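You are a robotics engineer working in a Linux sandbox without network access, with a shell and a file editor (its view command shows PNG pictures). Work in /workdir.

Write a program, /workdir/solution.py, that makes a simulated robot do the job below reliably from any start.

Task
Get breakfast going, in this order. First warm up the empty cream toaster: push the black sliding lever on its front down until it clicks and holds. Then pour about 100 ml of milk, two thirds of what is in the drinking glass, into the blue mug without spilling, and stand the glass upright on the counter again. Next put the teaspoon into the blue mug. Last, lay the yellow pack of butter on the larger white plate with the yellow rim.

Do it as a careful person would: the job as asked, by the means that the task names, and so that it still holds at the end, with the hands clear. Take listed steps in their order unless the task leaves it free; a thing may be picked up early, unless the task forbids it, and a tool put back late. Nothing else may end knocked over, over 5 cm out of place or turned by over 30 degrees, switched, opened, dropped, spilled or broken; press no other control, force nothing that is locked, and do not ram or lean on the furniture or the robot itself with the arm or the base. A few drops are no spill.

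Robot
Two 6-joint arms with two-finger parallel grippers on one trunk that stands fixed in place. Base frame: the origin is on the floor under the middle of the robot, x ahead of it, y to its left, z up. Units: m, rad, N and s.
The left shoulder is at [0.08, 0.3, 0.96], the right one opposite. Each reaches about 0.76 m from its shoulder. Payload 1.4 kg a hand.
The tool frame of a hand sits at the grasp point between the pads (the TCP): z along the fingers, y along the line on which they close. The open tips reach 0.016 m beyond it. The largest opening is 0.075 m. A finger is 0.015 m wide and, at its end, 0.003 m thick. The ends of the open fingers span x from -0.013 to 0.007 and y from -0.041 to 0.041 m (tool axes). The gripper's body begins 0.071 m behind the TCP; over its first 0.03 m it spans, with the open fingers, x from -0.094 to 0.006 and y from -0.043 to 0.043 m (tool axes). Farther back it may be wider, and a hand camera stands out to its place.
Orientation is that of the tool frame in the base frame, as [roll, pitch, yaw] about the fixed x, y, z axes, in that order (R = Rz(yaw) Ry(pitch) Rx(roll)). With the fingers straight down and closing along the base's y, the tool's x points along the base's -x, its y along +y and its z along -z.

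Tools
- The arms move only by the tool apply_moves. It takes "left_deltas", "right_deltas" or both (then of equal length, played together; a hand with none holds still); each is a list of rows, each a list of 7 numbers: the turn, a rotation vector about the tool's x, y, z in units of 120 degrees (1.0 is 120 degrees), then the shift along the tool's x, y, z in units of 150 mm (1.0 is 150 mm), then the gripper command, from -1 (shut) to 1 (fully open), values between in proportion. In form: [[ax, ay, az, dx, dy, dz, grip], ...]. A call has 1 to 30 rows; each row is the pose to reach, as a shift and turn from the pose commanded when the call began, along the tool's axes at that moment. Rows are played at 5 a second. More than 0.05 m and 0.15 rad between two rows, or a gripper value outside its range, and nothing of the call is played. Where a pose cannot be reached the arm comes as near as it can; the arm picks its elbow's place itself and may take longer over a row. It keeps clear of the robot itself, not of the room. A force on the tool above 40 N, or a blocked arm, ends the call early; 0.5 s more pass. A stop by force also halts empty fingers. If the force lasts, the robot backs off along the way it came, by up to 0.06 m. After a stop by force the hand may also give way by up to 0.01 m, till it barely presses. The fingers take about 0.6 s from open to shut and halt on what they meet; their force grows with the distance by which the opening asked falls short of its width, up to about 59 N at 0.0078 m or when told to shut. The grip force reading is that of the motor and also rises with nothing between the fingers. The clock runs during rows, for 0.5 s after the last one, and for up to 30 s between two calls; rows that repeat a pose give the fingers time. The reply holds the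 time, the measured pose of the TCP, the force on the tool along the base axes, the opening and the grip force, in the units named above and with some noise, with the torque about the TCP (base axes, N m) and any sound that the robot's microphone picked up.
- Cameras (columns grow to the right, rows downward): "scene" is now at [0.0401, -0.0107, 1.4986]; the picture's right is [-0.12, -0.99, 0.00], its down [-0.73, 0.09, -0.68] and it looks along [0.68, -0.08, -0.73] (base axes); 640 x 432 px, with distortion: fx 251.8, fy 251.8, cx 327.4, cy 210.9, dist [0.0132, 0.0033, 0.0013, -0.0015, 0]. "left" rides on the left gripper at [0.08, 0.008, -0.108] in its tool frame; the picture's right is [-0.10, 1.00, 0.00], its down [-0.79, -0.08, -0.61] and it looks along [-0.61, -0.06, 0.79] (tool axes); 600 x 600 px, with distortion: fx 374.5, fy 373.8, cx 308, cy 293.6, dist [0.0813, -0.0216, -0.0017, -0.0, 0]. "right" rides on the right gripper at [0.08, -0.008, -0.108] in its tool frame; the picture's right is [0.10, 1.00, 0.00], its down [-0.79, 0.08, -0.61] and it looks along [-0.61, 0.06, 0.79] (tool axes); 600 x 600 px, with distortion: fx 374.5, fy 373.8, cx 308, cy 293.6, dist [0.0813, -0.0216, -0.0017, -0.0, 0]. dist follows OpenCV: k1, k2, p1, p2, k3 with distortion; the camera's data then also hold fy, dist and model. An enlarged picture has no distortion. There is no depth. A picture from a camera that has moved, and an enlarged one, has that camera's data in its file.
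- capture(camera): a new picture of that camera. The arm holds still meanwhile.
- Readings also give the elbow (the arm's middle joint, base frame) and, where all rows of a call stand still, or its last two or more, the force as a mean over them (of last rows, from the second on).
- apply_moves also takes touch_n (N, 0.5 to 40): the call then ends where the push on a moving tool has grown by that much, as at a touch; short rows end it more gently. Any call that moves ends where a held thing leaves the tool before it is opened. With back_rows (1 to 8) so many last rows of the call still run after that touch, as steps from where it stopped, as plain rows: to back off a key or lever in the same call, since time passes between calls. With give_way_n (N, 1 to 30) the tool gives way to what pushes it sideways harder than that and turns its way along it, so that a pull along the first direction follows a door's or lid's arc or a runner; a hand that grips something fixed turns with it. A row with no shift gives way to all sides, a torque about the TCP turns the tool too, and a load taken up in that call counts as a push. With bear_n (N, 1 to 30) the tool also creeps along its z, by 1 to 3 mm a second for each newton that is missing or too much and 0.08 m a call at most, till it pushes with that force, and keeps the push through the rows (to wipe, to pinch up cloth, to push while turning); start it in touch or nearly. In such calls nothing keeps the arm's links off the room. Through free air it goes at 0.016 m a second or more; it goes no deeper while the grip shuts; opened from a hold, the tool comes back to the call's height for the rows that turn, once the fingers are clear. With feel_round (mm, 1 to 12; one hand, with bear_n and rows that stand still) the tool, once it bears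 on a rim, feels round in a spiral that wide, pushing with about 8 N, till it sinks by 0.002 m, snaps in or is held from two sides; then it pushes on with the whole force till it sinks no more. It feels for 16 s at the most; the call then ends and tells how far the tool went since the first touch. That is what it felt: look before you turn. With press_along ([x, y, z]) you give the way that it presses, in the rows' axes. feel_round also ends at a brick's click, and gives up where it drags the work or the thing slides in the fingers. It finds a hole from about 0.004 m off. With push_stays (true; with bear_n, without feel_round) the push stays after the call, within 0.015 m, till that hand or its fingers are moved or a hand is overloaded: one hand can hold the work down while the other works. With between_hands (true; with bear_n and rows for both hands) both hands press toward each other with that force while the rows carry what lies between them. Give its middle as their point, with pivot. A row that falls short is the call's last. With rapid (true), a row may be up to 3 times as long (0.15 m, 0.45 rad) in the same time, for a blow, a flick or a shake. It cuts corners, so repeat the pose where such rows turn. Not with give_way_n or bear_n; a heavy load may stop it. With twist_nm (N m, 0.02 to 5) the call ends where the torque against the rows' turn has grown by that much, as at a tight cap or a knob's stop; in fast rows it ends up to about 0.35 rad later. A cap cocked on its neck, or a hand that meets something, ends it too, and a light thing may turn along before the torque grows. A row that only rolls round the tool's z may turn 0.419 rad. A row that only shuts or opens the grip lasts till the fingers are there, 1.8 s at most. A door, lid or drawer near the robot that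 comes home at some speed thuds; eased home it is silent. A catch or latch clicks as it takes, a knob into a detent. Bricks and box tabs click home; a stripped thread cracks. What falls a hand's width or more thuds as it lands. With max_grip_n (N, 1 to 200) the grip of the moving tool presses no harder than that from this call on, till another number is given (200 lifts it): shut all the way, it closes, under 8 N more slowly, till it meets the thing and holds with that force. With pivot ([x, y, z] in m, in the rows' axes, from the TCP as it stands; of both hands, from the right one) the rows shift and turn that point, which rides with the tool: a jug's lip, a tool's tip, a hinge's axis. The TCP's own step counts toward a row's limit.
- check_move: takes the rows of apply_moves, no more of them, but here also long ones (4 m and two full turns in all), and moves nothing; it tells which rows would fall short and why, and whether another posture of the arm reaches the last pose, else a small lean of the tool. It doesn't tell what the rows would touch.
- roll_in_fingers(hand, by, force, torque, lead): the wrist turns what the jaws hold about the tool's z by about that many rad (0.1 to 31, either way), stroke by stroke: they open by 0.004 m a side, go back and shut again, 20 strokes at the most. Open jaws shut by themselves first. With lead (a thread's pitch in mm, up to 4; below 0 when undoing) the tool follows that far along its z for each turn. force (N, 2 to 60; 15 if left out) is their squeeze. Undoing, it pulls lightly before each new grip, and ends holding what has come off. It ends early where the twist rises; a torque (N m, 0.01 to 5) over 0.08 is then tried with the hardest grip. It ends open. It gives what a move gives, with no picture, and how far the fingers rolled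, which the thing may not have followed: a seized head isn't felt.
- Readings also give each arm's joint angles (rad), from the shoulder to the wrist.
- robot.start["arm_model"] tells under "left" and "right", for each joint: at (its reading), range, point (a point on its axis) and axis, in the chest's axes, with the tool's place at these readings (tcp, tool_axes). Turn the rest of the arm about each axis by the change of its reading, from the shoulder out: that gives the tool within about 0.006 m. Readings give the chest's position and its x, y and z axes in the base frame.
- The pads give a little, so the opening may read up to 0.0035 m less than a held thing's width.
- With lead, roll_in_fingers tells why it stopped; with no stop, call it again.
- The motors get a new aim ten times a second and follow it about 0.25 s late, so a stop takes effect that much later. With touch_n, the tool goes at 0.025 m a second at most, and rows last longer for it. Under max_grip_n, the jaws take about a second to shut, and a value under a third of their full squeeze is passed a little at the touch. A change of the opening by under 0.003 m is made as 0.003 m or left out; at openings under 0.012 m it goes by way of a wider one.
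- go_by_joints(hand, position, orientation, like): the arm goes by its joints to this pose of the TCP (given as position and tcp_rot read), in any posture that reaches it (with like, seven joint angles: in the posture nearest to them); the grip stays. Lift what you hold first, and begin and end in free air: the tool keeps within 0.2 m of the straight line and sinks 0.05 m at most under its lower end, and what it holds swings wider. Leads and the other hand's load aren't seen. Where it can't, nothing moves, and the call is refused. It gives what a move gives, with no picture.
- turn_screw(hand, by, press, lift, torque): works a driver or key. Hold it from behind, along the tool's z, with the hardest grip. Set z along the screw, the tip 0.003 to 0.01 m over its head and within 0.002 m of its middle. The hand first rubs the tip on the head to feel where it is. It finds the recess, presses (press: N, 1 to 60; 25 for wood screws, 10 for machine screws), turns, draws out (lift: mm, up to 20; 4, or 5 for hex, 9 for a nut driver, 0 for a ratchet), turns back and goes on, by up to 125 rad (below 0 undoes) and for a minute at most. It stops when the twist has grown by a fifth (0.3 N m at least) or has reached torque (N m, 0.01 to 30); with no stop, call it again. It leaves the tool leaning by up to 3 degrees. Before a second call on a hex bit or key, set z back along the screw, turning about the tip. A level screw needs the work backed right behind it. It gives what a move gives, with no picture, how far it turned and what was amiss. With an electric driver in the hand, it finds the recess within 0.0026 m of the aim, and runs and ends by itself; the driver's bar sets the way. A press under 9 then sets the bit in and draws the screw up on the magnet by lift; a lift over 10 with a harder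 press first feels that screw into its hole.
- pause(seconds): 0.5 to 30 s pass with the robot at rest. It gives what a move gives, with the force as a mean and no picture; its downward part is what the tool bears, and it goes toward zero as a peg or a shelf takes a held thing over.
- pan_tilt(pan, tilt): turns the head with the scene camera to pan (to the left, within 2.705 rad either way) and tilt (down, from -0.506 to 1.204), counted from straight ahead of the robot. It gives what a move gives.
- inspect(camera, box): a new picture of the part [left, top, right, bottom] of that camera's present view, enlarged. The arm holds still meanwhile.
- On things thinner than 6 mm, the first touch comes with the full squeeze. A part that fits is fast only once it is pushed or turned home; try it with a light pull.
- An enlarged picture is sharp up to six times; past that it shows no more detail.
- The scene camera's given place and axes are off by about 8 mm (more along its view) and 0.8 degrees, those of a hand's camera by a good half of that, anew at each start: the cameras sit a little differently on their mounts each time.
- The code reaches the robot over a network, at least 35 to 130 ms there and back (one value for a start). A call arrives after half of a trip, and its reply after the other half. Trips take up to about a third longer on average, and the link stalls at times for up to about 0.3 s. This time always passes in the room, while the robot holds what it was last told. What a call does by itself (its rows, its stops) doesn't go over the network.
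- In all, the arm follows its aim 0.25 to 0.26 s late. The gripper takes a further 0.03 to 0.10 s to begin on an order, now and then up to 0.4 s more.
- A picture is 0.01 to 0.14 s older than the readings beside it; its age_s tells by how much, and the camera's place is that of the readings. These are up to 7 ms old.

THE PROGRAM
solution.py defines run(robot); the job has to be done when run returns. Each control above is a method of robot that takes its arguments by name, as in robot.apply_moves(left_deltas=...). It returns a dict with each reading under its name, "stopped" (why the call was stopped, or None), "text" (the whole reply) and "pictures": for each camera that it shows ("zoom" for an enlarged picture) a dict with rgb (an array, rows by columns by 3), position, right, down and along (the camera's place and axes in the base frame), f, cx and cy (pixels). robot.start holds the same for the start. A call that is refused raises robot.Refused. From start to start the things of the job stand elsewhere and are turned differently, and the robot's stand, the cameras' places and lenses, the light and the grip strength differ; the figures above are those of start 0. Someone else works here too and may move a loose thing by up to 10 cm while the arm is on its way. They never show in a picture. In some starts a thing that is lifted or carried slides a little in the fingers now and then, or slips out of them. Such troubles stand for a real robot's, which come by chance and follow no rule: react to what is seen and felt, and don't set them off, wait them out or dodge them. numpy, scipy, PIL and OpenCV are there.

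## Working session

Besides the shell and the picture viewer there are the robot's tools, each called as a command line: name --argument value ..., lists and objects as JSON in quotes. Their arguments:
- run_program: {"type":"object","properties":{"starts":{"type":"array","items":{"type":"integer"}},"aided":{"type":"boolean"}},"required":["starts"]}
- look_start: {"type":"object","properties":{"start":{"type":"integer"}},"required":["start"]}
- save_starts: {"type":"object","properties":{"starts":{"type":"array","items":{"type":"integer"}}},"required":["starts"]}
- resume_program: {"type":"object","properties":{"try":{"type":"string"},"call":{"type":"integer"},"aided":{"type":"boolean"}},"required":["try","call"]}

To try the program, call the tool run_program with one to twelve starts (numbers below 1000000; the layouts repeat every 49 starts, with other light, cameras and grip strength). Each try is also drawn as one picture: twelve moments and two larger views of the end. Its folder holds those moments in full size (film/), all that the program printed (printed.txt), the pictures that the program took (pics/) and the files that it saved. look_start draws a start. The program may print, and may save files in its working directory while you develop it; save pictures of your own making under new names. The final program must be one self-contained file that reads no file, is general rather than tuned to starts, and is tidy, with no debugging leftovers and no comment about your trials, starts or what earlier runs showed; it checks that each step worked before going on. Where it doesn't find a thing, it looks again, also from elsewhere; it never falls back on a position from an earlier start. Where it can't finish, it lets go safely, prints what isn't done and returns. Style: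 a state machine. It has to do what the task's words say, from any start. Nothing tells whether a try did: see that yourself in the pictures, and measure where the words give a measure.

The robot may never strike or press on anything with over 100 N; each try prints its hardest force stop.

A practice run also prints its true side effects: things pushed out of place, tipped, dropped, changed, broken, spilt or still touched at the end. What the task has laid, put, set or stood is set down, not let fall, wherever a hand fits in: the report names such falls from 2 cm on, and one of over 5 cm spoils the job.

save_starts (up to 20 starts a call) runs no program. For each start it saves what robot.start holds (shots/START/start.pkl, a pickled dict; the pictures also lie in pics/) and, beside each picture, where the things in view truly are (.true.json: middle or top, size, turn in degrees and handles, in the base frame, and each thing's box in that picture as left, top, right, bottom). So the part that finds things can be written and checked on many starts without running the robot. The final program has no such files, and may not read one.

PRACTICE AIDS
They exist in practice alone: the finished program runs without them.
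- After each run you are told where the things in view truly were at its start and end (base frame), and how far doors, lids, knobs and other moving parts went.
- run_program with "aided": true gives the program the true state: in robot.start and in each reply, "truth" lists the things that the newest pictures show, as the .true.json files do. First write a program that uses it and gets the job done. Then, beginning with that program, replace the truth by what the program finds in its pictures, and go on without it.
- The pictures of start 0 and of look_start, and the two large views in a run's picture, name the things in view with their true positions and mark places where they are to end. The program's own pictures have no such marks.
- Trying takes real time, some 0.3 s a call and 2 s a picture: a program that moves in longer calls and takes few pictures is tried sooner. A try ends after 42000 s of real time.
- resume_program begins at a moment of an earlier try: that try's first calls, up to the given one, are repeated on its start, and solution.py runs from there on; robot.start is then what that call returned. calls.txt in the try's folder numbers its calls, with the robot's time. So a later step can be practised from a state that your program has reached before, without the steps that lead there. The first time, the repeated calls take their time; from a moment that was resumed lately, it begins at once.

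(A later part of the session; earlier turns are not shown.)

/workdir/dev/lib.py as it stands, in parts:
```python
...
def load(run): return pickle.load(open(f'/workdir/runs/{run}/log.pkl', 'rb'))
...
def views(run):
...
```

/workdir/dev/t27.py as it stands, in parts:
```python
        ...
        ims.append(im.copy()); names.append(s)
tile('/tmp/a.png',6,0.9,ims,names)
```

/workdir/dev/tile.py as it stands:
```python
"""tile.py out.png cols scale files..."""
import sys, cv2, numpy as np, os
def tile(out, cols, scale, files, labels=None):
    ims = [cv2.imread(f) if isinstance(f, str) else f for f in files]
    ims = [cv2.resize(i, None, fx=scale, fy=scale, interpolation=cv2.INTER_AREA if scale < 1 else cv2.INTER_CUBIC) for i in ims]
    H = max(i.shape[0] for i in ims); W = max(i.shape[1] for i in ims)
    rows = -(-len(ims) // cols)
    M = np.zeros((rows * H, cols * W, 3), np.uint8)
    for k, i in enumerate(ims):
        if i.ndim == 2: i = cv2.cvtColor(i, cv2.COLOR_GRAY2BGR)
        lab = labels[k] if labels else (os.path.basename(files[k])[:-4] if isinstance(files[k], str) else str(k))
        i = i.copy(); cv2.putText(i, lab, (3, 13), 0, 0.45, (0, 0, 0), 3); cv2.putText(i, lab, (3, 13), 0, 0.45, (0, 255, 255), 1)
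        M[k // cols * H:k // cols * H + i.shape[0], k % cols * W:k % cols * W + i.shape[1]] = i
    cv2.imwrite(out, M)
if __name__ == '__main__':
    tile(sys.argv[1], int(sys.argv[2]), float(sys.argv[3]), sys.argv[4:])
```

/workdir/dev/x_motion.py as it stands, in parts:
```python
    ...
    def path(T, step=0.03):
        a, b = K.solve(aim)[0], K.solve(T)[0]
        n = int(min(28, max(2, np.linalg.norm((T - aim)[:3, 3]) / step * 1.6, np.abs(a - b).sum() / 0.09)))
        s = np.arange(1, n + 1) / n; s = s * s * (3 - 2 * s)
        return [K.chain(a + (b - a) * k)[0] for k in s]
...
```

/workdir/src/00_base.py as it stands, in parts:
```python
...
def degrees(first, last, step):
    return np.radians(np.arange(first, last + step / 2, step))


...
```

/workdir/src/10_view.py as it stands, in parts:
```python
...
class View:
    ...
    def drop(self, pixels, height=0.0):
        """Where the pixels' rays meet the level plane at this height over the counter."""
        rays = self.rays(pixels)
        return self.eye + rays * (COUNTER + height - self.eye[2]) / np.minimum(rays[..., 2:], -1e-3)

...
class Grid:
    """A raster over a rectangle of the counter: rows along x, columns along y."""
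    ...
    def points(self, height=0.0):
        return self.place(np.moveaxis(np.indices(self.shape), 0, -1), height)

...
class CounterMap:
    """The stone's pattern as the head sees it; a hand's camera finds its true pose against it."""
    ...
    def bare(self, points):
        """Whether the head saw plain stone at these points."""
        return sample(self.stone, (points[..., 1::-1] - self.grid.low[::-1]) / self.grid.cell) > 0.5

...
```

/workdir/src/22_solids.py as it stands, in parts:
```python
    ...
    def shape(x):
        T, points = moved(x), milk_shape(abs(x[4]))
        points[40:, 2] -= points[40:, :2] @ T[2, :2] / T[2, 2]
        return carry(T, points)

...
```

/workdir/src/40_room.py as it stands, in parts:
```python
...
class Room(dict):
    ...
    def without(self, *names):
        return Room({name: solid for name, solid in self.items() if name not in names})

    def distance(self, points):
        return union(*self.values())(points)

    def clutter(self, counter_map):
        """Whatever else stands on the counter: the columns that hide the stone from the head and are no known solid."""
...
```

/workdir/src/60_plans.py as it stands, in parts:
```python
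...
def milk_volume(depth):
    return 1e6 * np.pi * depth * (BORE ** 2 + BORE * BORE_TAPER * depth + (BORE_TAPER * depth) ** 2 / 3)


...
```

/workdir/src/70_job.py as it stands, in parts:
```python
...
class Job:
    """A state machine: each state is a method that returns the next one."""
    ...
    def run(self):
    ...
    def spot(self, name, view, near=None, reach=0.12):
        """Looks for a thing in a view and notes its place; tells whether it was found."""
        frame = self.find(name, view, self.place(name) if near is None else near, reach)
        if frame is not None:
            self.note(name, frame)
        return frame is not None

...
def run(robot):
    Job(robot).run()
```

```bash
cd /workdir && cat src/70_job.py
```

```text
# ---------------------------------------------------------------- the job
class Job:
    """A state machine: each state is a method that returns the next one."""

    STRIP = [on_counter((0.58, y), 0.03) for y in (0.27, -0.03, -0.36, -0.62)]
    THINGS = dict(plate=0.0, toaster=0.2, mug=-0.35, glass=-0.25, butter=0.3, spoon=0.2)  # where along the counter the search begins
    TRIES = 6

    def __init__(self, robot):
        self.robot = robot
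        self.arms = self.left, self.right = Arm(robot, "left"), Arm(robot, "right")
        self.head, self.head_error = None, np.zeros(6)
        self.at, self.room, self.handles = {}, Room(counter=lambda p: p[..., 2] - COUNTER), []
        self.depth = self.keep = self.dark = None
        self.pours, self.poured, self.dipped = 0, False, False
        self.steps = [("look over the counter", self.surveyed, self.survey),
                      ("push the toaster's lever down", self.toaster_is_on, self.press_lever),
                      ("pour the milk and stand the glass on the counter", self.milk_is_poured, self.take_glass),
                      ("put the teaspoon into the mug", self.spoon_is_in, self.take_spoon),
                      ("lay the butter on the plate", self.butter_is_on, self.take_butter)]
        self.tries = self.troubles = 0

    def run(self):
        state = self.next_step
        while state:
            try:
                state = state()
            except (Trouble, self.robot.Refused, ValueError, cv2.error) as trouble:
                print(f"{state.__name__}: {trouble}")
                self.troubles += 1
                state = None if state == self.give_up else self.recover if self.troubles < 2 * self.TRIES else self.give_up

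    # ------------------------------------------------------------ seeing
    def place(self, name):
        return self.at[name][:3, 3]

    def zoom(self, point, half=0.16):
        """The head's enlarged view of so many metres to either side of a point, without what the arms hide."""
        (column, row), width = self.head.project(point), half / self.head.pixel_size(point)
        box = np.clip([column - width, row - 0.675 * width, column + width, row + 0.675 * width], 0, self.head.free.shape[::-1] * 2)
        view = View(self.robot.inspect(camera="scene", box=[int(edge) for edge in box])["pictures"]["zoom"])
        view.T = nudged(view.T, self.head_error)
        view.hide(self.left.parts() + self.right.parts(), 8)
        return view

    def note(self, name, frame):
        if name == "butter" and name in self.at and frame[:3, 0] @ self.at[name][:3, 0] < 0:
            frame = frame @ pose(R=turn(np.pi * UP))
        solids = dict(plate=plate_solid, toaster=toaster_solid, glass=glass_solid, butter=butter_solid, spoon=spoon_solid)
        self.at[name], self.room[name] = frame, mug_solid(frame, self.handles) if name == "mug" else solids[name](frame)

    def note_left(self, arm, load):
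        """Notes that a load has come to rest under the place where the hand has it."""
        frame = arm.pose @ load.frame
        yaw = 0.0 if load.name == "glass" else bearing(frame[:3, 0])
        self.note(load.name, lying([*frame[:2, 3], yaw], self.lift_at(frame[:3, 3])))

    def lift_at(self, point):
        """The height of what a thing lies on there."""
        radius = np.hypot(*(point - self.place("plate"))[:2]) if "plate" in self.at else np.inf
        return plate_height(radius) if radius < PLATE_RADIUS else 0.0

    def find(self, name, view, near, reach):
        """The frame of a thing that the view shows, or None."""
        last = self.at.get(name)
        if name == "toaster":
            return find_toaster(view)
        if name == "plate":
            found = find_plate(view)
            return None if found is None else pose(found)
        if name == "mug":
            found = find_mug(view, [near])
            if found:
                still = last is not None and moved(last, pose(found[0])) < 0.008
                both = np.intersect1d(self.handles, found[1]) if still else []
                self.handles = both if len(both) else found[1]
            return found and pose(found[0])
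        if name == "glass":
            found = find_glass(view, [(near, self.depth)] if self.depth else [])
            self.depth = found[1] if found else self.depth
            return found and pose(found[0])
        search = lambda lift: find_butter(view, lift, last) if name == "butter" else find_spoon(view, near, reach, lift, last)
        found = search(self.lift_at(near))
        if found is not None and abs(self.lift_at(found[:3, 3]) - self.lift_at(near)) > 0.003:
            found = search(self.lift_at(found[:3, 3]))
        return found

    def spot(self, name, view, near=None, reach=0.12):
        """Looks for a thing in a view and notes its place; tells whether it was found."""
        frame = self.find(name, view, self.place(name) if near is None else near, reach)
        if frame is not None:
            self.note(name, frame)
        return frame is not None

    def glance(self, name):
        return self.spot(name, self.zoom(self.place(name) + 0.03 * UP))

    def haunts(self, name):
        """Points all over the counter, those first that are nearest to where a thing is expected."""
        expected = self.place(name) if name in self.at else on_counter((0.55, self.THINGS[name]))
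        points = [on_counter((x, y)) for x in (0.54, 0.68) for y in np.arange(0.36, -0.7, -0.16)]
        return sorted(points, key=lambda point: np.linalg.norm(point - expected))

    def scan(self, name):
        """Looks for a thing with the head: at its last place, then along the counter."""
        return name in self.at and self.glance(name) or any(self.spot(name, self.zoom(point + 0.03 * UP), point) for point in self.haunts(name))

    def seek(self, name):
        """Finds a thing: with the head, or else from the hands."""
        if self.scan(name):
            return
        for point in self.haunts(name)[:6]:
            arm = self.left if point[1] > -0.1 else self.right
            arm.travel(arm.vantage(point, self.room, 1.0, 0.3), self.around(arm))
            found = self.spot(name, arm.look(), point, 0.15)
            self.park(arm)
            if found:
                return
        raise Trouble(f"the {name} is not to be seen")

    def watch_mug(self, arm, view):
        """Makes sure, as far as a hand's view shows it, that the mug is still in its place."""
        view.hide([carry(self.at["glass"], glass_balls()[:, :3])] if "glass" in self.room else [], 12)
        view.hide([carry(arm.pose, arm.load.balls[:, :3])] if arm.load else [], 12)
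        if self.troubles < 3 and mug_is_missing(view, self.place("mug")):
            self.spot("mug", view)
            raise Trouble("the mug is no longer where it was")

    # ------------------------------------------------------------ moves that the steps share
    def around(self, arm):
        """The room with the other hand in it."""
        other = self.right if arm is self.left else self.left
        return Room(self.room, hand=other.solid(other.pose, other.opening))

    def parked(self, arm):
        side = np.sign(arm.kinematics.base[1])
        return pose((0.24, 0.52 * side, 1.0), tool_axes(0.9 * side, 1.3))

    def park(self, arm):
        if not arm.load and np.linalg.norm((self.parked(arm) - arm.pose)[:3, 3]) > 0.05:
            arm.travel(self.parked(arm), self.around(arm))

    def ready(self, arm):
        """Calibrates a hand's camera with the fingertips in front of the plate."""
        for far, swing in ((0.25, 0), (0.23, 0.3), (0.27, -0.3)):
            if not arm.calibrated:
                arm.grip(OPEN)
                arm.travel(arm.vantage(self.place("plate") + PLATE_FLOOR * UP, self.room, 1.2, far, 0.1, swing), self.room)
                arm.look(calibrating=True)

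    def approach(self, arm, name, grasp, opening):
        """Brings the hand to a thing, looking at it again on the way."""
        planned = self.at[name]
        goal = lambda: self.at[name] @ inverse(planned) @ grasp

        def confirm():
            view = arm.look()
            seen = self.spot(name, view, reach=0.03)
            if moved(planned, self.at[name]) > 0.015 or not (seen or self.tries > 2):
                raise Trouble(f"the {name} is not seen where it was")
            if name == "glass":
                self.watch_mug(arm, view)

        if arm.asked != opening:
            arm.grip(opening)
        arm.travel(arm.stand_off(grasp, 0.11, 0.03 * (name == "glass")), self.room)
        confirm()
        arm.go(backed(goal(), NEAR), arm.STEADY)
        confirm()
        arm.settle(backed(goal(), NEAR), 0.0015)
        arm.enter(goal())

    def hold(self, arm, name, force, least, most):
        """Shuts the fingers on a thing, whose width between them has to be within these bounds."""
        arm.grip(0, max_grip_n=force)
        if not least < arm.opening < most:
            raise Trouble(f"the fingers missed the {name}")
        arm.look()
        arm.load = Load(name, inverse(arm.pose) @ self.at[name], self.at[name])
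        self.room.pop(name)

    def set_down(self, arm, goal):
        """Lowers the load till it stands, lets go and draws the hand back."""
        above, low, left = shifted(goal, 0.012 * UP), shifted(goal, -0.003 * UP), np.inf
        arm.go(above, arm.SLOW)
        arm.look()
        arm.settle(above, 0.003)
        arm.glide([nudged(arm.command(low), between(arm.command(above), arm.aim)), arm.error.read(low)], arm.SLOW)
        for _ in range(3):
            arm.look()
            before, left = left, (arm.pose - low)[2, 3]
            if not 0.006 < left < before - 0.002:
                break
            arm.glide([shifted(arm.aim, -left * UP)], arm.SLOW)
        self.note_left(arm, arm.load)
        arm.let_go()

    # ------------------------------------------------------------ states: the order of the steps
    def next_step(self):
        """Goes on with the first step that is not seen to be done."""
        while self.steps:
            _, done, begin = self.steps[0]
            if not done():
                self.tries += 1
                return begin if self.tries <= self.TRIES else self.give_up
            self.steps.pop(0)
            self.tries = self.troubles = 0
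        return None

    def recover(self):
        """Draws the empty hands back, puts back what was picked up, and parks the arms. A spoon that was handed over stays in the hand."""
        for arm in sorted(self.arms, key=lambda arm: arm.load is not None):
            if arm.dropped:
                self.note_left(arm, arm.dropped)
                arm.dropped = None
            if arm.load and arm.load.home is not None:
                goal = plan_rest(arm, self.room)
                arm.travel(shifted(goal, 0.02 * UP), self.around(arm), arm.STEADY, level=True)
                self.set_down(arm, goal)
            elif not arm.load and arm.entered is not None:
                arm.let_go()
        for arm in self.arms:
            self.park(arm)
        if self.right.load:
            self.seek("mug")
            return self.put_spoon
        return self.next_step

    def give_up(self):
        """Tells what is not done, and lowers what is still held till it touches."""
        for words, _, _ in self.steps:
            print("Not done:", words)
        for arm in self.arms:
            if arm.load:
                height = carry(arm.pose, arm.load.balls[:, :3])[:, 2].min() - COUNTER
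                arm.play([shifted(arm.aim, -down * UP) for down in np.linspace(0, height + 0.015, 25)], touching=True, touch_n=3)
                arm.let_go()
        return None

    # ------------------------------------------------------------ states: the counter
    def surveyed(self):
        return all(name in self.at for name in self.THINGS)

    def survey(self):
        if self.head is None:
            for arm in self.arms:
                arm.follow([shifted(arm.pose, (min(0.3 - arm.pose[0, 3], 0), 0, 0.015)), self.parked(arm)], arm.FAST)
            self.robot.pan_tilt(pan=0.0, tilt=0.82)
            self.head = View(self.robot.capture(camera="scene")["pictures"]["scene"])
        self.head_error = np.zeros(6)
        tiles = [self.zoom(point, 0.25) for point in self.STRIP]
        for tile in tiles[1:2] + tiles:
            if (plate := find_plate(tile)) is not None:
                self.head_error = seat_head(tile, plate)
                break
        for tile in tiles:
            tile.T = nudged(tile.T, self.head_error)
        self.left.map = self.right.map = CounterMap(tiles)
        nearest = {name: np.abs(np.array(self.STRIP)[:, 1] - y).argmin() for name, y in self.THINGS.items()}
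        missing = [name for name, k in nearest.items() if name == "spoon" or not self.spot(name, tiles[k], self.STRIP[k])]
        for name in missing:
            self.room["clutter"] = self.room.without("clutter").clutter(self.left.map)
            self.seek(name)
        self.room["clutter"] = self.room.without("clutter").clutter(self.left.map)
        return self.next_step

    # ------------------------------------------------------------ states: the toaster
    def toaster_is_on(self):
        view = self.zoom(carry(self.at["toaster"], (0, 0, 0.1)), 0.18)
        if not self.spot("toaster", view):
            self.seek("toaster")
        drop = lever_drop(view, self.at["toaster"]) or 0.0
        self.room["lever"] = union(lever_solid(self.at["toaster"], 0), lever_solid(self.at["toaster"], drop))
        return drop > LEVER_TRAVEL - 0.015

    def press_lever(self):
        arm, toaster = self.left, self.at["toaster"]
        self.ready(arm)
        arm.grip(0)
        touch, out = plan_press(arm, toaster, self.room), NEAR * toaster[:3, 0]
        arm.travel(shifted(touch, out + 0.005 * UP), self.room)
        arm.look()
        arm.go(shifted(touch, 0.012 * UP), arm.STEADY)
        arm.look()
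        arm.settle(shifted(touch, 0.01 * UP), 0.002)
        sunk, firm = lambda: (touch - arm.pose)[2, 3], 0
        for _ in range(24):
            before = sunk()
            miss = between(arm.pose, shifted(touch, -min(before + 0.025, LEVER_TRAVEL + 0.015) * UP))
            reply = arm.play([nudged(arm.aim, share * miss) for share in (0.25, 0.5, 0.75, 1, 1)], touching=True)
            firm += sunk() > LEVER_TRAVEL - 0.01 and sunk() - before < 0.002
            if firm > 2 * self.tries - 1 or reply["stopped"] or arm.force[2] > 32 or sunk() > LEVER_TRAVEL + 0.015:
                break
        arm.go(shifted(touch, (0.012 - sunk()) * UP), arm.STEADY)
        arm.go(shifted(arm.pose, out + 0.01 * UP), arm.STEADY)
        self.park(arm)
        return self.next_step

    # ------------------------------------------------------------ states: the milk
    def enough_poured(self):
        self.poured |= self.pours > 0 and milk_volume(self.depth) < self.keep + 8 + 8 * self.pours
        return self.poured

    def milk_is_poured(self):
        self.seek("glass")
        if self.enough_poured():
            return True
        self.seek("mug")
        return False

    def tilts(self):
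        """The glass's tilt when the milk comes to its lip, and the one at which enough runs out within a second or two."""
        return tilt_keeping(milk_volume(self.depth)), tilt_keeping(self.keep) + 0.052

    def weigh_glass(self):
        """Sees how the glass sits in the fingers and how much milk it holds; gives the view."""
        arm, view = self.right, self.right.look()
        found = refit_glass(view, arm.pose @ arm.load.frame, arm.pose[:3, 1], self.depth)
        if found:
            arm.load.frame, self.depth = inverse(arm.pose) @ found[0], found[1]
        elif self.tries < 3:
            raise Trouble("the glass is not as expected in the fingers")
        arm.load.fill(milk_volume(self.depth))
        return view

    def take_glass(self):
        arm = self.right
        self.ready(arm)
        if not self.pours:
            self.keep = np.mean([milk_volume(self.depth) - 100, milk_volume(self.depth) / 3])
        grasp = plan_glass_grasp(arm, self.place("glass"), self.place("mug"), self.room.without("glass"), *self.tilts())
        self.approach(arm, "glass", grasp, OPEN)
        self.hold(arm, "glass", 45, 2 * GLASS_RADIUS - 0.006, 2 * GLASS_RADIUS + 0.005)
        self.weigh_glass()
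        arm.go(shifted(arm.pose, 0.02 * UP), arm.SLOW)
        self.watch_mug(arm, self.weigh_glass())
        return self.pour_milk

    def pour_milk(self):
        arm, glass, mug = self.right, self.right.load, self.place("mug")
        if self.enough_poured():
            return self.stand_glass
        brim, last = self.tilts()
        toward, spin, cost = plan_pour(arm, inverse(glass.frame), arm.pose, mug, self.room, brim, last)
        if not np.isfinite(cost):
            raise Trouble("there is no way to pour")
        at = lambda tilt: pouring(mug, toward, spin, tilt, brim) @ inverse(glass.frame)
        arm.travel(at(0), self.room, arm.STEADY, level=True)
        self.watch_mug(arm, self.weigh_glass())
        poised = brim - 0.12
        arm.follow([at(tilt) for tilt in np.linspace(0, poised, 12)], arm.STEADY)
        try:
            self.watch_mug(arm, arm.look())
            arm.settle(at(poised), 0.003)
            offset, aims = between(arm.command(at(poised)), arm.aim), []
            for tilt in np.linspace(poised, last, 8)[1:]:
                glass.fill(np.interp(tilt, (brim, last), (milk_volume(self.depth), self.keep)))
                aims.append(nudged(arm.command(at(tilt)), offset))
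            self.pours += 1
            arm.glide(aims, 0.01)
            self.robot.pause(seconds=1.0)
            self.depth *= self.keep / milk_volume(self.depth)
        finally:
            reached = np.arccos((arm.pose @ glass.frame)[2, 2])
            arm.proceed([at(tilt) for tilt in np.linspace(reached, 0, 16)], 0.022)
        self.weigh_glass()
        return self.pour_milk

    def stand_glass(self):
        arm = self.right
        arm.travel(shifted(plan_rest(arm, self.room), 0.02 * UP), self.room, arm.STEADY, level=True)
        self.weigh_glass()
        self.set_down(arm, plan_rest(arm, self.room))
        self.park(arm)
        return self.next_step

    # ------------------------------------------------------------ states: the spoon
    def spoon_is_in(self):
        """It is when more dark shows in the mug than before, or when it was let go in there and lies nowhere else."""
        self.seek("mug")
        dark = dark_in_mug(self.zoom(self.place("mug") + 0.03 * UP), self.place("mug"))
        if self.dark is not None and dark > self.dark + 2e-5 or self.dipped and not self.scan("spoon"):
            return True
        self.dark, self.dipped = dark, False
        for name in ("plate", "butter"):
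            self.glance(name)
        self.seek("spoon")
        return False

    def take_spoon(self):
        floor = max(0.003 - 0.0015 * self.tries, -0.003)
        for arm in self.arms:
            grasp, cost = plan_spoon_grasp(arm, self.at["spoon"], self.room, floor)
            if np.isfinite(cost):
                self.approach(arm, "spoon", grasp, PINCH)
                self.hold(arm, "spoon", 40, 0.0015, 0.012)
                arm.load.frame = pinched(arm.load.frame)
                arm.go(shifted(arm.pose, 0.03 * UP), arm.SLOW)
                return self.pass_spoon if arm is self.left else self.lay_on_plate
        raise Trouble("there is no way to take the spoon")

    def pass_spoon(self):
        """The left hand offers the handle to the right one. If the hands can't meet, it turns the spoon round on the plate."""
        giver, taker = self.arms
        holds = [(hold, plan_dip(taker, hold, self.place("mug"), self.room)[2]) for hold in spoon_holds(-0.05, degrees(-30, 75, 15))]
        meeting = plan_pass(giver, taker, [pair for pair in holds if np.isfinite(pair[1])], self.place("plate"), self.room)
        if meeting is None:
            return self.lay_on_plate
        give, hold = meeting
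        taker.grip(2 * PINCH)
        giver.travel(give, self.around(giver))
        giver.look()
        spoon = giver.pose @ giver.load.frame
        take = spoon @ inverse(hold)
        taker.travel(backed(take, NEAR), Room(self.around(taker), spoon=spoon_solid(spoon)))
        taker.look()
        taker.settle(backed(take, NEAR), 0.0015)
        taker.enter(take)
        taker.grip(0, max_grip_n=40)
        if not 0.001 < taker.opening < 0.008:
            raise Trouble("the right hand missed the spoon's handle")
        taker.load = Load("spoon", hold, None)
        giver.let_go()
        self.park(giver)
        return self.put_spoon

    def put_spoon(self):
        arm = self.right
        self.glance("mug")
        over, inside, cost = plan_dip(arm, arm.load.frame, self.place("mug"), self.room)
        if not np.isfinite(cost):
            raise Trouble("there is no way to the mug")
        arm.travel(over, self.room)
        self.watch_mug(arm, arm.look())
        arm.settle(over, 0.003)
        arm.proceed([over, inside], arm.SLOW)
        self.note_left(arm, arm.load)
        self.room.pop("spoon")
        self.dipped = True
        arm.let_go()
        self.park(arm)
        return self.next_step

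    # ------------------------------------------------------------ states: the butter
    def butter_is_on(self):
        self.seek("plate")
        self.seek("butter")
        return np.linalg.norm((self.place("butter") - self.place("plate"))[:2]) < 0.05

    def take_butter(self):
        for arm in self.arms:
            grasp, cost = plan_butter_grasp(arm, self.at["butter"], self.place("plate"), self.room)
            if np.isfinite(cost):
                self.approach(arm, "butter", grasp, OPEN)
                self.hold(arm, "butter", 5, BUTTER[1] - 0.007, BUTTER[1] + 0.007)
                arm.go(shifted(arm.pose, 0.025 * UP), arm.SLOW)
                return self.lay_on_plate
        return self.turn_butter

    def turn_butter(self):
        arm = self.left
        touch, push = plan_turn(arm, self.at["butter"], self.place("plate"), self.room)
        self.approach(arm, "butter", touch, 0)
        arm.proceed([touch, shifted(touch, push)], arm.SLOW)
        arm.let_go()
        self.park(arm)
        return self.next_step

    def lay_on_plate(self):
        """Lays down the butter, or the spoon with its bowl toward the left arm."""
        arm = self.left if self.left.load else self.right
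        facing = bearing(self.left.kinematics.base - self.place("plate")) if arm.load.name == "spoon" else None
        arm.look()
        for _ in range(3):
            plate = self.place("plate")
            goal, cost = plan_laying(arm, arm.load, plate, self.room, facing)
            if not np.isfinite(cost):
                raise Trouble("there is no way to the plate")
            arm.travel(shifted(goal, 0.03 * UP), self.room, arm.STEADY, level=True)
            if not self.glance("plate") or np.linalg.norm(self.place("plate") - plate) < 0.008:
                break
        self.set_down(arm, goal)
        self.park(arm)
        return self.next_step


def run(robot):
    Job(robot).run()
```

```bash
cd /workdir && cat src/10_view.py src/30_kin.py; cat dev/lib.py dev/world.py /tmp/t43.py dev/x_rec.py
```

```text
# ---------------------------------------------------------------- pictures
class View:
    """A picture without distortion, and the pose of its camera."""

    def __init__(self, picture):
        self.K = np.array([[picture["f"], 0, picture["cx"]], [0, picture.get("fy", picture["f"]), picture["cy"]], [0, 0, 1.0]])
        self.rgb = np.ascontiguousarray(picture["rgb"][..., :3])
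        self.free = np.ones(self.rgb.shape[:2], bool)
        if "dist" in picture:
            size = self.rgb.shape[1::-1]
            maps = cv2.initUndistortRectifyMap(self.K, np.array(picture["dist"], float), None, self.K, size, cv2.CV_32FC1)
            self.rgb = cv2.remap(self.rgb, *maps, cv2.INTER_CUBIC, borderMode=cv2.BORDER_REPLICATE)
            self.free = cv2.remap(self.free.astype(np.uint8), *maps, cv2.INTER_NEAREST) > 0
        axes = np.column_stack([picture[k] for k in ("right", "down", "along")])
        self.T = pose(picture["position"], Rotation.from_matrix(axes).as_matrix())
        self.grey = cv2.cvtColor(self.rgb, cv2.COLOR_RGB2GRAY).astype(np.float32)

    @property
    def eye(self):
        return self.T[:3, 3]

    def project(self, points, T=None):
        T = self.T if T is None else T
        local = (np.asarray(points, float) - T[:3, 3]) @ T[:3, :3]
        return (local @ self.K.T)[..., :2] / np.maximum(local[..., 2:], 1e-4)

    def rays(self, pixels):
        pixels = np.asarray(pixels, float)
        flat = (pixels - self.K[:2, 2]) / np.diag(self.K)[:2]
        return unit(np.concatenate([flat, np.ones_like(flat[..., :1])], -1) @ self.T[:3, :3].T)

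    def drop(self, pixels, height=0.0):
        """Where the pixels' rays meet the level plane at this height over the counter."""
        rays = self.rays(pixels)
        return self.eye + rays * (COUNTER + height - self.eye[2]) / np.minimum(rays[..., 2:], -1e-3)

    def pixel_size(self, point):
        return (np.asarray(point) - self.eye) @ self.T[:3, 2] / self.K[0, 0]

    def shows(self, pixels):
        return sample(self.free.astype(np.float32), pixels) > 0.99

    def silhouette(self, points, grow=0):
        """The pixels that a convex solid covers."""
        points = points[(points - self.eye) @ self.T[:3, 2] > 0.005]
        mask = np.zeros(self.free.shape, np.uint8)
        if len(points) > 2:
            cv2.fillConvexPoly(mask, cv2.convexHull(np.int32(self.project(points).clip(-2e4, 2e4))), 1)
        return cv2.dilate(mask, np.ones((2 * grow + 1,) * 2)) > 0

    def hide(self, parts, grow):
        for part in parts:
            self.free &= ~self.silhouette(part, grow)

    def tint(self, name):
        """How yellow or blue each pixel is, whatever the brightness."""
        r, g, b = np.moveaxis(cv2.GaussianBlur(self.rgb.astype(np.float32), (0, 0), 0.8), -1, 0)
        lead = np.minimum(r, 1.3 * g) - b - 1.5 * np.maximum(r - 1.45 * g, 0) if name == "yellow" else b - r
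        return lead / (np.maximum(np.maximum(r, g), b) + 12)


def sample(image, pixels):
    """The image's values at these (column, row) places; 0 outside."""
    pixels = np.asarray(pixels, np.float32)
    flat = np.clip(pixels.reshape(-1, 2), -1e4, 1e4)
    flat = np.concatenate([flat, np.zeros((-len(flat) % 1024, 2), np.float32)]).reshape(-1, 1024, 2)
    values = cv2.remap(image, flat, None, cv2.INTER_LINEAR).reshape((-1,) + image.shape[2:])
    return values[:pixels.size // 2].reshape(pixels.shape[:-1] + image.shape[2:])


def blur(image, sigma):
    return cv2.GaussianBlur(image, (0, 0), sigma)


def blobs(mask, least):
    """The mask's connected parts of at least so many pixels, largest first."""
    _, labels, stats, _ = cv2.connectedComponentsWithStats(mask.astype(np.uint8))
    order = 1 + np.argsort(-stats[1:, cv2.CC_STAT_AREA])
    return [labels == k for k in order[:12] if stats[k, cv2.CC_STAT_AREA] >= least]


def pixels_of(mask):
    return np.argwhere(mask)[:, ::-1].astype(float)


class Grid:
    """A raster over a rectangle of the counter: rows along x, columns along y."""

    def __init__(self, low, high, cell):
        self.low, self.cell = np.array(low, float), cell
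        self.shape = tuple(np.round((np.array(high) - low) / cell).astype(int))

    def place(self, cells, height=0.0):
        xy = self.low + np.asarray(cells, float) * self.cell
        return np.concatenate([xy, np.full(xy.shape[:-1] + (1,), COUNTER + height)], -1)

    def points(self, height=0.0):
        return self.place(np.moveaxis(np.indices(self.shape), 0, -1), height)

    def draw(self, view, image, height=0.0):
        """The image of a view as seen from above, and where that is valid."""
        pixels = view.project(self.points(height))
        return sample(image, pixels), view.shows(pixels)


# ---------------------------------------------------------------- the counter's pattern as a map
def speckle(grey, valid):
    weight = valid.astype(np.float32)
    mean = lambda image, sigma: blur(image * weight, sigma) / (blur(weight, sigma) + 1e-4)
    detail = mean(grey, 0.8) - mean(grey, 5)
    return weight * detail / np.sqrt(mean(detail ** 2, 8) + 9)


class CounterMap:
    """The stone's pattern as the head sees it; a hand's camera finds its true pose against it."""

    PATCH = 16

    def __init__(self, views):
        self.grid = Grid((0.34, -0.80), (0.95, 0.65), 0.001)
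        grey, best = np.zeros(self.grid.shape, np.float32), np.zeros(self.grid.shape)
        for view in views:
            layer, valid = self.grid.draw(view, view.grey)
            rank = ndimage.distance_transform_edt(valid)
            grey[rank > best] = layer[rank > best]
            best = np.maximum(best, rank)
        self.pattern = speckle(grey, best > 0)
        rough = (blur(np.abs(self.pattern), 2) > 0.35).astype(np.float32)
        self.stony = cv2.blur(rough, (2 * self.PATCH,) * 2) > 0.85
        self.stone = cv2.morphologyEx((cv2.blur(rough, (9, 9)) > 0.7).astype(np.float32), cv2.MORPH_OPEN, np.ones((21, 21)))
        self.eye = views[0].eye

    def bare(self, points):
        """Whether the head saw plain stone at these points."""
        return sample(self.stone, (points[..., 1::-1] - self.grid.low[::-1]) / self.grid.cell) > 0.5

    def matches(self, view, reach, least):
        """Points of the map and the pixels that show them."""
        low = np.maximum(view.eye[:2] - 0.45, self.grid.low)
        corner = np.round((low - self.grid.low) / self.grid.cell).astype(int)
        end = np.minimum(corner + 900, self.grid.shape)
        part = Grid(self.grid.place(corner)[:2], self.grid.place(end)[:2], self.grid.cell)
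        height = view.eye[2] - COUNTER
        layer, valid = part.draw(view, blur(view.grey, max(0.5, 0.12 / max(height, 0.05))))
        valid &= np.linalg.norm(part.points() - view.eye, axis=-1) < 5 * height
        seen, n = speckle(layer, valid), self.PATCH
        whole = cv2.erode(valid.astype(np.uint8), np.ones((2 * n + 1,) * 2), borderValue=0)
        whole &= self.stony[corner[0]:end[0], corner[1]:end[1]]
        stride = int(np.clip(np.sqrt(whole.sum() / 200), 6, 30))
        padded = np.pad(self.pattern, reach + n)
        found = []
        for i, j in np.argwhere(whole[::stride, ::stride]) * stride:
            patch = seen[i - n:i + n + 1, j - n:j + n + 1]
            a, b = corner + (i, j)
            window = padded[a:a + 2 * (reach + n) + 1, b:b + 2 * (reach + n) + 1]
            score = cv2.matchTemplate(window, patch, cv2.TM_CCOEFF_NORMED)
            _, top, _, (v, u) = cv2.minMaxLoc(score)
            if top < least or patch.std() < 0.6 or min(u, v) < 1 or max(u, v) > 2 * reach - 1:
                continue
            fine = [0.5 * (p - q) / min(p + q - 2 * top, -1e-6) for p, q in ((score[u - 1, v], score[u + 1, v]), (score[u, v - 1], score[u, v + 1]))]
            found.append([i, j, i + u - reach + fine[0], j + v - reach + fine[1]])
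        found = np.array(found).reshape(-1, 4)
        return part.place(found[:, 2:]), view.project(part.place(found[:, :2]))

    def locate(self, view, hand, mount, spread):
        """The step from a hand's supposed pose to its true one, and what is left of that pose's covariance `spread`.

        None if its camera's view doesn't show the pattern."""
        whiten = np.linalg.cholesky(np.linalg.inv(spread)).T

        def misses(step, points, pixels):
            view.T = nudged(hand, step) @ mount
            far = np.linalg.norm(points - view.eye, axis=1)[:, None]
            return (view.project(points) - pixels) / view.K[0, 0] * far / (0.0002 + 0.0006 * far)

        def misfit(step, points, pixels):
            return np.concatenate([misses(step, points, pixels).ravel() * np.sqrt(min(1, 15 / len(points))), whiten @ step])

        def settle(step, reaches):
            for reach in reaches:
                view.T = nudged(hand, step) @ mount
                points, pixels = self.matches(view, reach, np.interp(reach, (4, 14), (0.5, 0.42)))
                if len(points) < 8:
                    return None
                seen = view.drop(pixels)[:, :2] * 1000
                good = cv2.estimateAffine2D(seen, points[:, :2] * 1000, ransacReprojThreshold=1.2 + reach / 12)[1].ravel() > 0
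                if good.sum() < 7:
                    return None
                best = optimize.least_squares(misfit, step, args=(points[good], pixels[good]), x_scale=0.01, method="lm")
                step = best.x
            good = np.linalg.norm(misses(step, points, pixels), axis=1) < 3
            if good.sum() < max(15, 0.6 * len(good)) or np.linalg.norm(step[:3]) > 0.08 or np.linalg.norm(step[3:]) > 0.2:
                return None
            return (step, np.linalg.inv(best.jac.T @ best.jac)) if np.linalg.eigvalsh(np.cov(points[good, :2].T))[1] > 0.015 ** 2 else None

        found = settle(np.zeros(6), (14, 8, 4))
        for axis, lean in ((0, 0), (0, 0.06), (0, -0.06), (2, 0.06), (2, -0.06)):
            found = found or settle(np.concatenate([np.zeros(3), lean * (hand @ mount)[:3, axis]]), (50, 20, 8, 4))
        return found


# ---------------------------------------------------------------- the arm's geometry
class Kinematics:
    """Closed-form kinematics of one arm, with its lengths taken from the robot's own model."""

    STIFFNESS = np.array([80, 80, 80, 11, 11, 11])  # N m / rad

    def __init__(self, model, chest):
        used = [0, 1, 3, 4, 5, 6]
        self.points, self.axes = np.array(model["point"])[used] + chest, unit(np.array(model["axis"])[used])
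        self.at, self.range = np.array(model["at"])[used], np.array(model["range"])[used]
        self.home = pose(np.array(model["tcp"]) + chest, Rotation.from_matrix(np.array(model["tool_axes"]).T).as_matrix())
        P, R, tcp = self.points, self.home[:3, :3], self.home[:3, 3]
        self.base = np.array([P[0, 0], P[0, 1], P[1, 2]])
        self.offset = np.linalg.norm((P[1] - P[0])[:2])
        self.upper, self.fore = np.linalg.norm(P[2] - P[1]), np.linalg.norm(P[3] - P[2])
        self.wrist = np.array([(P[5] - tcp) @ R[:, 0], 0, (P[4] - tcp) @ R[:, 2]])
        self.link = (tcp + R @ self.wrist - P[3]) @ R[:, 2]
        self.sign, self.zero = np.ones(6), np.zeros(6)
        plain = self.solve(self.home)[0]
        self.sign = np.sign([self.axes[0, 2], 1, -1, 1, self.axes[4] @ R[:, 0], self.axes[5] @ R[:, 2]])
        self.zero = self.at - self.sign * plain

    def solve(self, T):
        """Joint angles, spare reach, and points on the elbow, the forearm's end, the wrist and its motor."""
        x, y, z, tcp = (T[..., :3, k] for k in range(4))
        dot = lambda a, b: (a * b).sum(-1)
        wrist = tcp + self.wrist[0] * x + self.wrist[2] * z
        swing = bearing(wrist - self.base)
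        out, side = heading(swing), heading(swing + np.pi / 2)
        dip = np.arctan2(-z[..., 2], dot(z, out))
        link = out * np.cos(dip)[..., None] - UP * np.sin(dip)[..., None]
        axis, knuckle = np.cross(side, link), wrist - self.link * link
        far, high = dot(knuckle - self.base, out) - self.offset, knuckle[..., 2] - self.base[2]
        a, b, span = self.upper, self.fore, np.hypot(far, high)
        lift = np.arctan2(high, far) + np.arccos(np.clip((a * a + span ** 2 - b * b) / (2 * a * span), -1, 1))
        bend = np.pi - np.arccos(np.clip((a * a + b * b - span ** 2) / (2 * a * b), -1, 1))
        plain = np.stack([swing, -lift, -bend, dip + lift - bend, -np.arcsin(np.clip(dot(z, side), -1, 1)),
                          np.arctan2(-dot(y, axis), dot(x, axis))], -1)
        elbow = self.base + out * (self.offset + a * np.cos(lift))[..., None] + UP * (a * np.sin(lift))[..., None]
        return self.zero + self.sign * plain, a + b - span, np.stack([elbow, knuckle, wrist, wrist - 0.06 * axis], -2)

    def slack(self, T):
        """How far a pose is inside the arm's reach (m; 0.1 rad at a joint counts as 0.01 m), with the camera clear of the shoulder."""
        q, spare, _ = self.solve(T)
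        clear = np.linalg.norm((carry(T, [CAMERA])[..., 0, :] - self.base)[..., :2], axis=-1) - 0.13
        return np.minimum.reduce([spare, clear, 0.1 * np.minimum(q - self.range[:, 0], self.range[:, 1] - q).min(-1)])

    def chain(self, q):
        """The tool's pose, and each joint's point and axis, at these joint angles."""
        T, joints = np.eye(4), []
        for point, axis, angle in zip(self.points, self.axes, q - self.at):
            joints.append((carry(T, point), T[:3, :3] @ axis))
            R = turn(axis * angle)
            T = T @ pose(point - R @ point, R)
        return T @ self.home, joints

    def bent(self, T, by):
        """The pose after the joints have turned by so much."""
        q = self.solve(T)[0]
        return nudged(T, between(self.chain(q)[0], self.chain(q + by)[0]))

    def give(self, T, point, force):
        """How far the soft joints give to a force at a point of the tool."""
        return np.array([np.cross(axis, carry(T, point) - hinge) @ force for hinge, axis in self.chain(self.solve(T)[0])[1]]) / self.STIFFNESS


class PoseError:
    """A running estimate of how the hand's true pose differs from the motors' reading."""

    def __init__(self, kinematics):
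        self.kinematics, self.joints, self.state = kinematics, kinematics.at, np.zeros(18)
        joints, hand, room = [0.007] * 3 + [0.035] * 3, [0.002] * 3 + [0.015] * 3, [0.012, 0.012, 0.004] + [0.006] * 3
        self.doubt = np.diag(np.square(joints + hand + room))

    @property
    def shift(self):
        """How far the map's frame lies from the robot's."""
        return self.state[12:15]

    def effects(self, T):
        tcp, R, zero = T[:3, 3], T[:3, :3], np.zeros(3)
        joints = self.kinematics.chain(self.kinematics.solve(T)[0])[1]
        spin = lambda point, axis: np.concatenate([np.cross(axis, tcp - point), axis])
        columns = [spin(*joint) for joint in joints]
        for point, axes in ((tcp, R.T), (on_counter((0.55, 0)), np.eye(3))):
            columns += [np.concatenate([axis, zero]) for axis in axes] + [spin(point, axis) for axis in axes]
        return np.column_stack(columns)

    def true(self, read):
        return nudged(read, self.effects(read) @ self.state)

    def read(self, true):
        guess = true
        for _ in range(2):
            guess = nudged(true, -self.effects(guess) @ self.state)
        return guess

    def spread(self, read):
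        """The covariance of the hand's pose. The doubt grows with the way that the joints have gone since the last call."""
        q = self.kinematics.solve(read)[0]
        way, self.joints = min(np.abs(q - self.joints).sum(), 2.0), q
        self.doubt = self.doubt + (way + 0.1) * np.diag(np.square(np.repeat([0.001, 0.005, 0.001, 0.002, 0, 0], 3)))
        H = self.effects(read)
        return H @ self.doubt @ H.T

    def learn(self, read, step, left):
        """Takes in a measured step to the true pose, and the covariance that is left after it."""
        H = self.effects(read)
        spread = H @ self.doubt @ H.T
        gain = self.doubt @ H.T @ np.linalg.inv(spread)
        self.state, self.doubt = self.state + gain @ step, self.doubt - gain @ (spread - left) @ gain.T
import glob, pickle, sys, time
sys.path.insert(0, '/workdir/dev')
from tile import tile
for _f in sorted(glob.glob('/workdir/src/*.py')):
    exec(compile(open(_f).read(), _f, 'exec'))
np.set_printoptions(precision=4, suppress=True, linewidth=200)
def load(run): return pickle.load(open(f'/workdir/runs/{run}/log.pkl', 'rb'))
def truth_of(tr, name):
    c = [t for t in tr or [] if t['name'] == name]
    return max(c, key=lambda t: t['centre'][1]) if c else None
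def read_pose(r, side): return pose(r[side + '_position'], Rotation.from_euler('xyz', r[side + '_tcp_rot']).as_matrix())
def bgr(v): return v.rgb[:, :, ::-1].copy()
def dots(im, px, col=(255, 0, 255), r=1):
    for p in np.reshape(px, (-1, 2)):
        if np.abs(p).max() < 5000: cv2.circle(im, (int(round(p[0] * 8)), int(round(p[1] * 8))), r * 8 if r else 3, col, -1, cv2.LINE_AA, 3)
    return im
def prepared():
    D = pickle.load(open('/tmp/prep.pkl', 'rb'))
    for s, d in D.items():
        for w in d['views']:
            v = View(w['pic']); v.T = w['T']
            if w['cam'] in ('left', 'right'): v.free[420:] = False
            w['view'] = v
    return D
def views(run):
    import os
    if not os.path.isdir('/workdir/runs/'+run): run=os.path.basename(sorted(glob.glob('/workdir/runs/*_start'+run))[-1])
    L=load(run)
    for e in L:
        v=View.__new__(View); v.rgb,v.K,v.T,v.located=e['rgb'],e['K'],e['T'],e['located']
        v.free=np.unpackbits(e['free'])[:v.rgb.shape[0]*v.rgb.shape[1]].reshape(v.rgb.shape[:2])>0
        v.grey=cv2.cvtColor(v.rgb,cv2.COLOR_RGB2GRAY).astype(np.float32); e['view']=v
    return L
import sys; sys.path.insert(0,'/workdir/dev')
from lib import *
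from layouts import layout
import types
def world(s):
    D=layout(s); st=pickle.load(open(f'/workdir/shots/{s}/start.pkl','rb')); rb=types.SimpleNamespace(start=st)
    top=lambda n: max(D[n],key=lambda t:t['centre'][1])
    off={0:np.zeros(3)}; 
    plate=on_counter(top('plate')['centre']); m=top('enamel mug'); yaw=np.radians(m['yaw']); mug=on_counter(m['centre'])-0.0195*heading(yaw)
    glass=on_counter(top('drinking glass')['centre']); b=top('butter pack'); sp=top('teaspoon')
    k=plate-on_counter((0.58,-0.02)) if s!=8 else np.zeros(3)
    toaster=lying([0.657+k[0],0.1875+k[1],np.radians(186)])
    butter=lying([*b['centre'][:2],np.radians(b['yaw'])]); spoon=lying([*sp['centre'][:2],np.radians(sp['yaw'])])
    cyl=lambda c,R,H: turned(np.array(c)+k[:2],lambda r,h: beyond(r-R,h-H))
    room=Room(counter=lambda p:p[...,2]-COUNTER,plate=plate_solid(pose(plate)),toaster=toaster_solid(toaster),lever=lever_solid(toaster,LEVER_TRAVEL),mug=mug_solid(pose(mug),[yaw]),glass=glass_solid(pose(glass)),butter=butter_solid(butter),spoon=spoon_solid(spoon),
      clutter=union(cyl((0.814,-0.136),0.1,0.22),cyl((0.74,-0.5),0.095,0.3),cyl((0.555,-0.63),0.05,0.08)))
    return types.SimpleNamespace(left=Arm(rb,'left'),right=Arm(rb,'right'),room=room,plate=plate,mug=mug,glass=glass,toaster=toaster,butter=butter,spoon=spoon)
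if __name__=='__main__':
  vol=milk_volume(0.055); brim,last=tilt_keeping(vol),tilt_keeping(vol/3); print(vol,np.degrees([brim,last]))
  for s in range(40):
    w=world(s); t0=time.time(); o=[]
    T=plan_press(w.left,w.toaster,w.room); o.append('press dip %.0f'%np.degrees(np.arcsin(-T[2,2])))
    try:
        room=w.room.without('glass'); G=plan_glass_grasp(w.right,w.glass,w.mug,room,brim,last); g=shifted(G,-w.glass)
        tw,sp,c=plan_pour(w.right,g,w.mug,room,brim,last)
        o.append('grasp az %.0f dip %.0f h %.3f gap %.3f | toward %.0f aside %.0f cost %.2f'%(np.degrees(bearing(G[:3,2])),np.degrees(np.arcsin(-G[2,2])),g[2,3],w.right.gap(G,room,OPEN),np.degrees(tw),np.degrees(wrap(sp+bearing(g[:3,2]))),c))
    except Trouble as e: o.append(str(e))
    print(s,*o,'%.1fs'%(time.time()-t0))
import sys; sys.path.insert(0,'/workdir/dev')
from world import *
vol=151; brim,last=tilt_keeping(vol),tilt_keeping(50.5)+0.052
for s in eval(sys.argv[1]):
    w=world(s); t0=time.time(); o=[]
    for dx in (0,-0.012):
      w.right.error.state[12]=dx
      try:
        room=w.room.without('glass'); G=plan_glass_grasp(w.right,w.glass,w.mug,room,brim,last); g=shifted(G,-w.glass)
        tw,sp,c=plan_pour(w.right,g,G,w.mug,room,brim,last)
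        P=[pouring(w.mug,tw,sp,t,brim)@g for t in (0,brim,last+0.05)]
        o.append('| az %.0f dip %.0f h %.0f sl %.0f to %.0f aside %.0f c %.2f sl %s gap %.0f'%(np.degrees(bearing(G[:3,2])),np.degrees(np.arcsin(-G[2,2])),1000*g[2,3],1000*w.right.slack(G),np.degrees(tw),np.degrees(wrap(sp+bearing(g[:3,2]))),c,np.int32(1000*w.right.slack(np.array(P))),1000*w.right.gap(np.array(P),room,0.068).min()))
      except Trouble as e: o.append('| none')
    print(s,*o,flush=True)


import pickle as _pk, traceback as _tb
np.set_printoptions(precision=4, suppress=True, linewidth=200)
_LOG, _CALLS = [], []
def _say(*a): print(*a, end=' ')
class _Rec:
    def __init__(s, robot): s._r = robot; s.start = robot.start; s.Refused = robot.Refused; s.n = 0; s.truth = None; s.t = 0
    def __getattr__(s, name):
        f = getattr(s._r, name)
        def call(**kw):
            r = f(**kw); s.n += 1
            s.truth = r.get('truth') or s.truth; s.t = r.get('time_s', s.t)
            _CALLS.append(dict(n=s.n, name=name, kw=kw, text=r['text'], age={k: p.get('age_s') for k, p in (r.get('pictures') or {}).items()}, by=[e.name for e in _tb.extract_stack()[-7:-1]]))
            if r.get('stopped') and 'left the tool' not in r['stopped']: _say('[%d stopped: %s]' % (s.n, r['stopped']))
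            for line in r['text'].splitlines():
                if 'sound' in line.lower() or 'heard' in line.lower(): _say('[%d %s]' % (s.n, line))
            return r
        return call
def _by():
    names = [e.name for e in _tb.extract_stack()[:-2]]
    return [n for n in names if n not in ('g', 'confirm', 'enter', '<genexpr>', 'spot')][-1]
def _keep(cls, name, cam):
    f = getattr(cls, name)
    def g(self, *a, **k):
        n0 = self.robot.n; self._found = []
        v = f(self, *a, **k)
        e = dict(cam=cam(self), view=v, n=self.robot.n, truth=self.robot.truth, by=_by(), free=np.packbits(v.free), T=v.T.copy(), located=None)
        if cls is Arm:
            e.update(pose=self.pose, read=self.read, mount=self.mount, opening=self.opening, load=self.load and self.load.frame.copy(), located=_FOUND[-1] is not None, found=list(_FOUND[-(self.robot.n - n0):]))
            if self.robot.n - n0 > 1: _say('twice(%s)' % ','.join('-' if x is None else '%.0f' % (1000 * np.linalg.norm(x[0][:3])) for x in e['found']))
        _LOG.append(e)
        return v
    setattr(cls, name, g)
_FOUND = []
def _after(cls, name, tell):
    f = getattr(cls, name)
    def g(self, *a, **k):
        r = f(self, *a, **k); tell(self, r, *a); return r
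    g.__name__ = name
    setattr(cls, name, g)
_after(CounterMap, 'locate', lambda s, r, *a: _FOUND.append(r))
_keep(Arm, 'look', lambda s: s.side); _keep(Job, 'zoom', lambda s: 'zoom')
_after(Job, 'hold', lambda s, r, arm, name, *a: _say('%s %.1f' % (name, 1000 * arm.opening)))
_after(Job, 'pass_spoon', lambda s, r: _say('pass %.1f' % (1000 * s.right.opening) if r == s.put_spoon else 'no-pass'))
_after(Job, 'turn_butter', lambda s, r: _say('turned'))
_after(Job, 'pour_milk', lambda s, r: r == s.pour_milk and _say('left %.0f/%.0f' % (milk_volume(s.depth), s.keep)))
_dark = dark_in_mug
def dark_in_mug(view, foot):
    d = _dark(view, foot); _say('dark %.0f' % (1e6 * d)); return d
_refit = refit_glass
def refit_glass(view, frame, axis, depth):
    r = _refit(view, frame, axis, depth)
    if r is None or moved(frame, r[0]) > 0.005: _say('slid %s' % (r and '%.0f' % (1000 * moved(frame, r[0]))))
    return r
_run = run
def run(robot):
    rec = _Rec(robot)
    try: _run(rec)
    except Exception: _tb.print_exc(file=__import__('sys').stdout)
    for e in _LOG:
        v = e.pop('view'); e.update(rgb=v.rgb, K=v.K)
    _say('lost %d/%d' % (sum(e['located'] is False for e in _LOG), sum(e['cam'] != 'zoom' for e in _LOG)))
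    _pk.dump(_LOG, open('log.pkl', 'wb')); _pk.dump(_CALLS, open('calls.pkl', 'wb'))
```

```bash
cd /workdir && cat > dev/replay.py <<'EOF'
import sys; sys.path.insert(0,'/workdir/dev')
from lib import *
import types
def replay(run):
    """A Job with the room rebuilt from a run's first four tiles."""
    L=views(run); s=run.split('start')[-1]
    import os
    p=f'/workdir/shots/{s}/start.pkl'
    if not os.path.exists(p): p=f'/workdir/shots/{int(s)%49}/start.pkl'
    rb=types.SimpleNamespace(start=pickle.load(open(p,'rb')))
    j=Job(rb); tiles=[e['view'] for e in L[:4]]
    j.left.map=j.right.map=CounterMap(tiles)
    nearest = {name: np.abs(np.array(j.STRIP)[:, 1] - y).argmin() for name, y in j.THINGS.items()}
    missing = [name for name, k in nearest.items() if name == "spoon" or not j.spot(name, tiles[k], j.STRIP[k])]
    for name in missing:
        for e in L[4:12]:
            if e['cam']=='zoom' and e['by'] in('scan','glance') and j.spot(name,e['view'],e['view'].drop(np.array(e['view'].free.shape[::-1])/2,0.03)): break
    j.room["clutter"] = j.room.without("clutter").clutter(j.left.map)
    return j,L
EOF
cat > /tmp/t50.py <<'EOF'
import sys; sys.path.insert(0,'/workdir/dev')
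from replay import *
j,L=replay(sys.argv[1])
print({k:v[:3,3] for k,v in j.at.items()}, np.degrees(j.handles), j.depth, milk_volume(j.depth))
g=Grid((0.3,-0.85),(1.0,0.6),0.002)
ims=[]
for h in (0.02,0.1,0.17):
    P=g.points(h); d=j.room['clutter'](P); k=j.room.without('clutter','counter').distance(P)
    im=np.zeros(g.shape+(3,),np.uint8); im[...,1]=j.left.map.bare(g.points())*80; im[d<0.003]=(0,0,255); im[k<0.001]=(255,255,255)
    ims.append(im[::-1,::-1])
cv2.imwrite('/tmp/a.png',np.vstack(ims))
pickle.dump(None,open('/tmp/x.pkl','wb'))
EOF
python3 /tmp/t50.py 19
```

```text
{'plate': array([ 0.6183, -0.003 ,  0.89  ]), 'toaster': array([0.6976, 0.2011, 0.89  ]), 'mug': array([ 0.5954, -0.3753,  0.89  ]), 'glass': array([ 0.6256, -0.1898,  0.89  ]), 'butter': array([0.6191, 0.3462, 0.89  ]), 'spoon': array([0.5861, 0.2202, 0.89  ])} [280.] 0.05466473635102839 147.54141207759665
```

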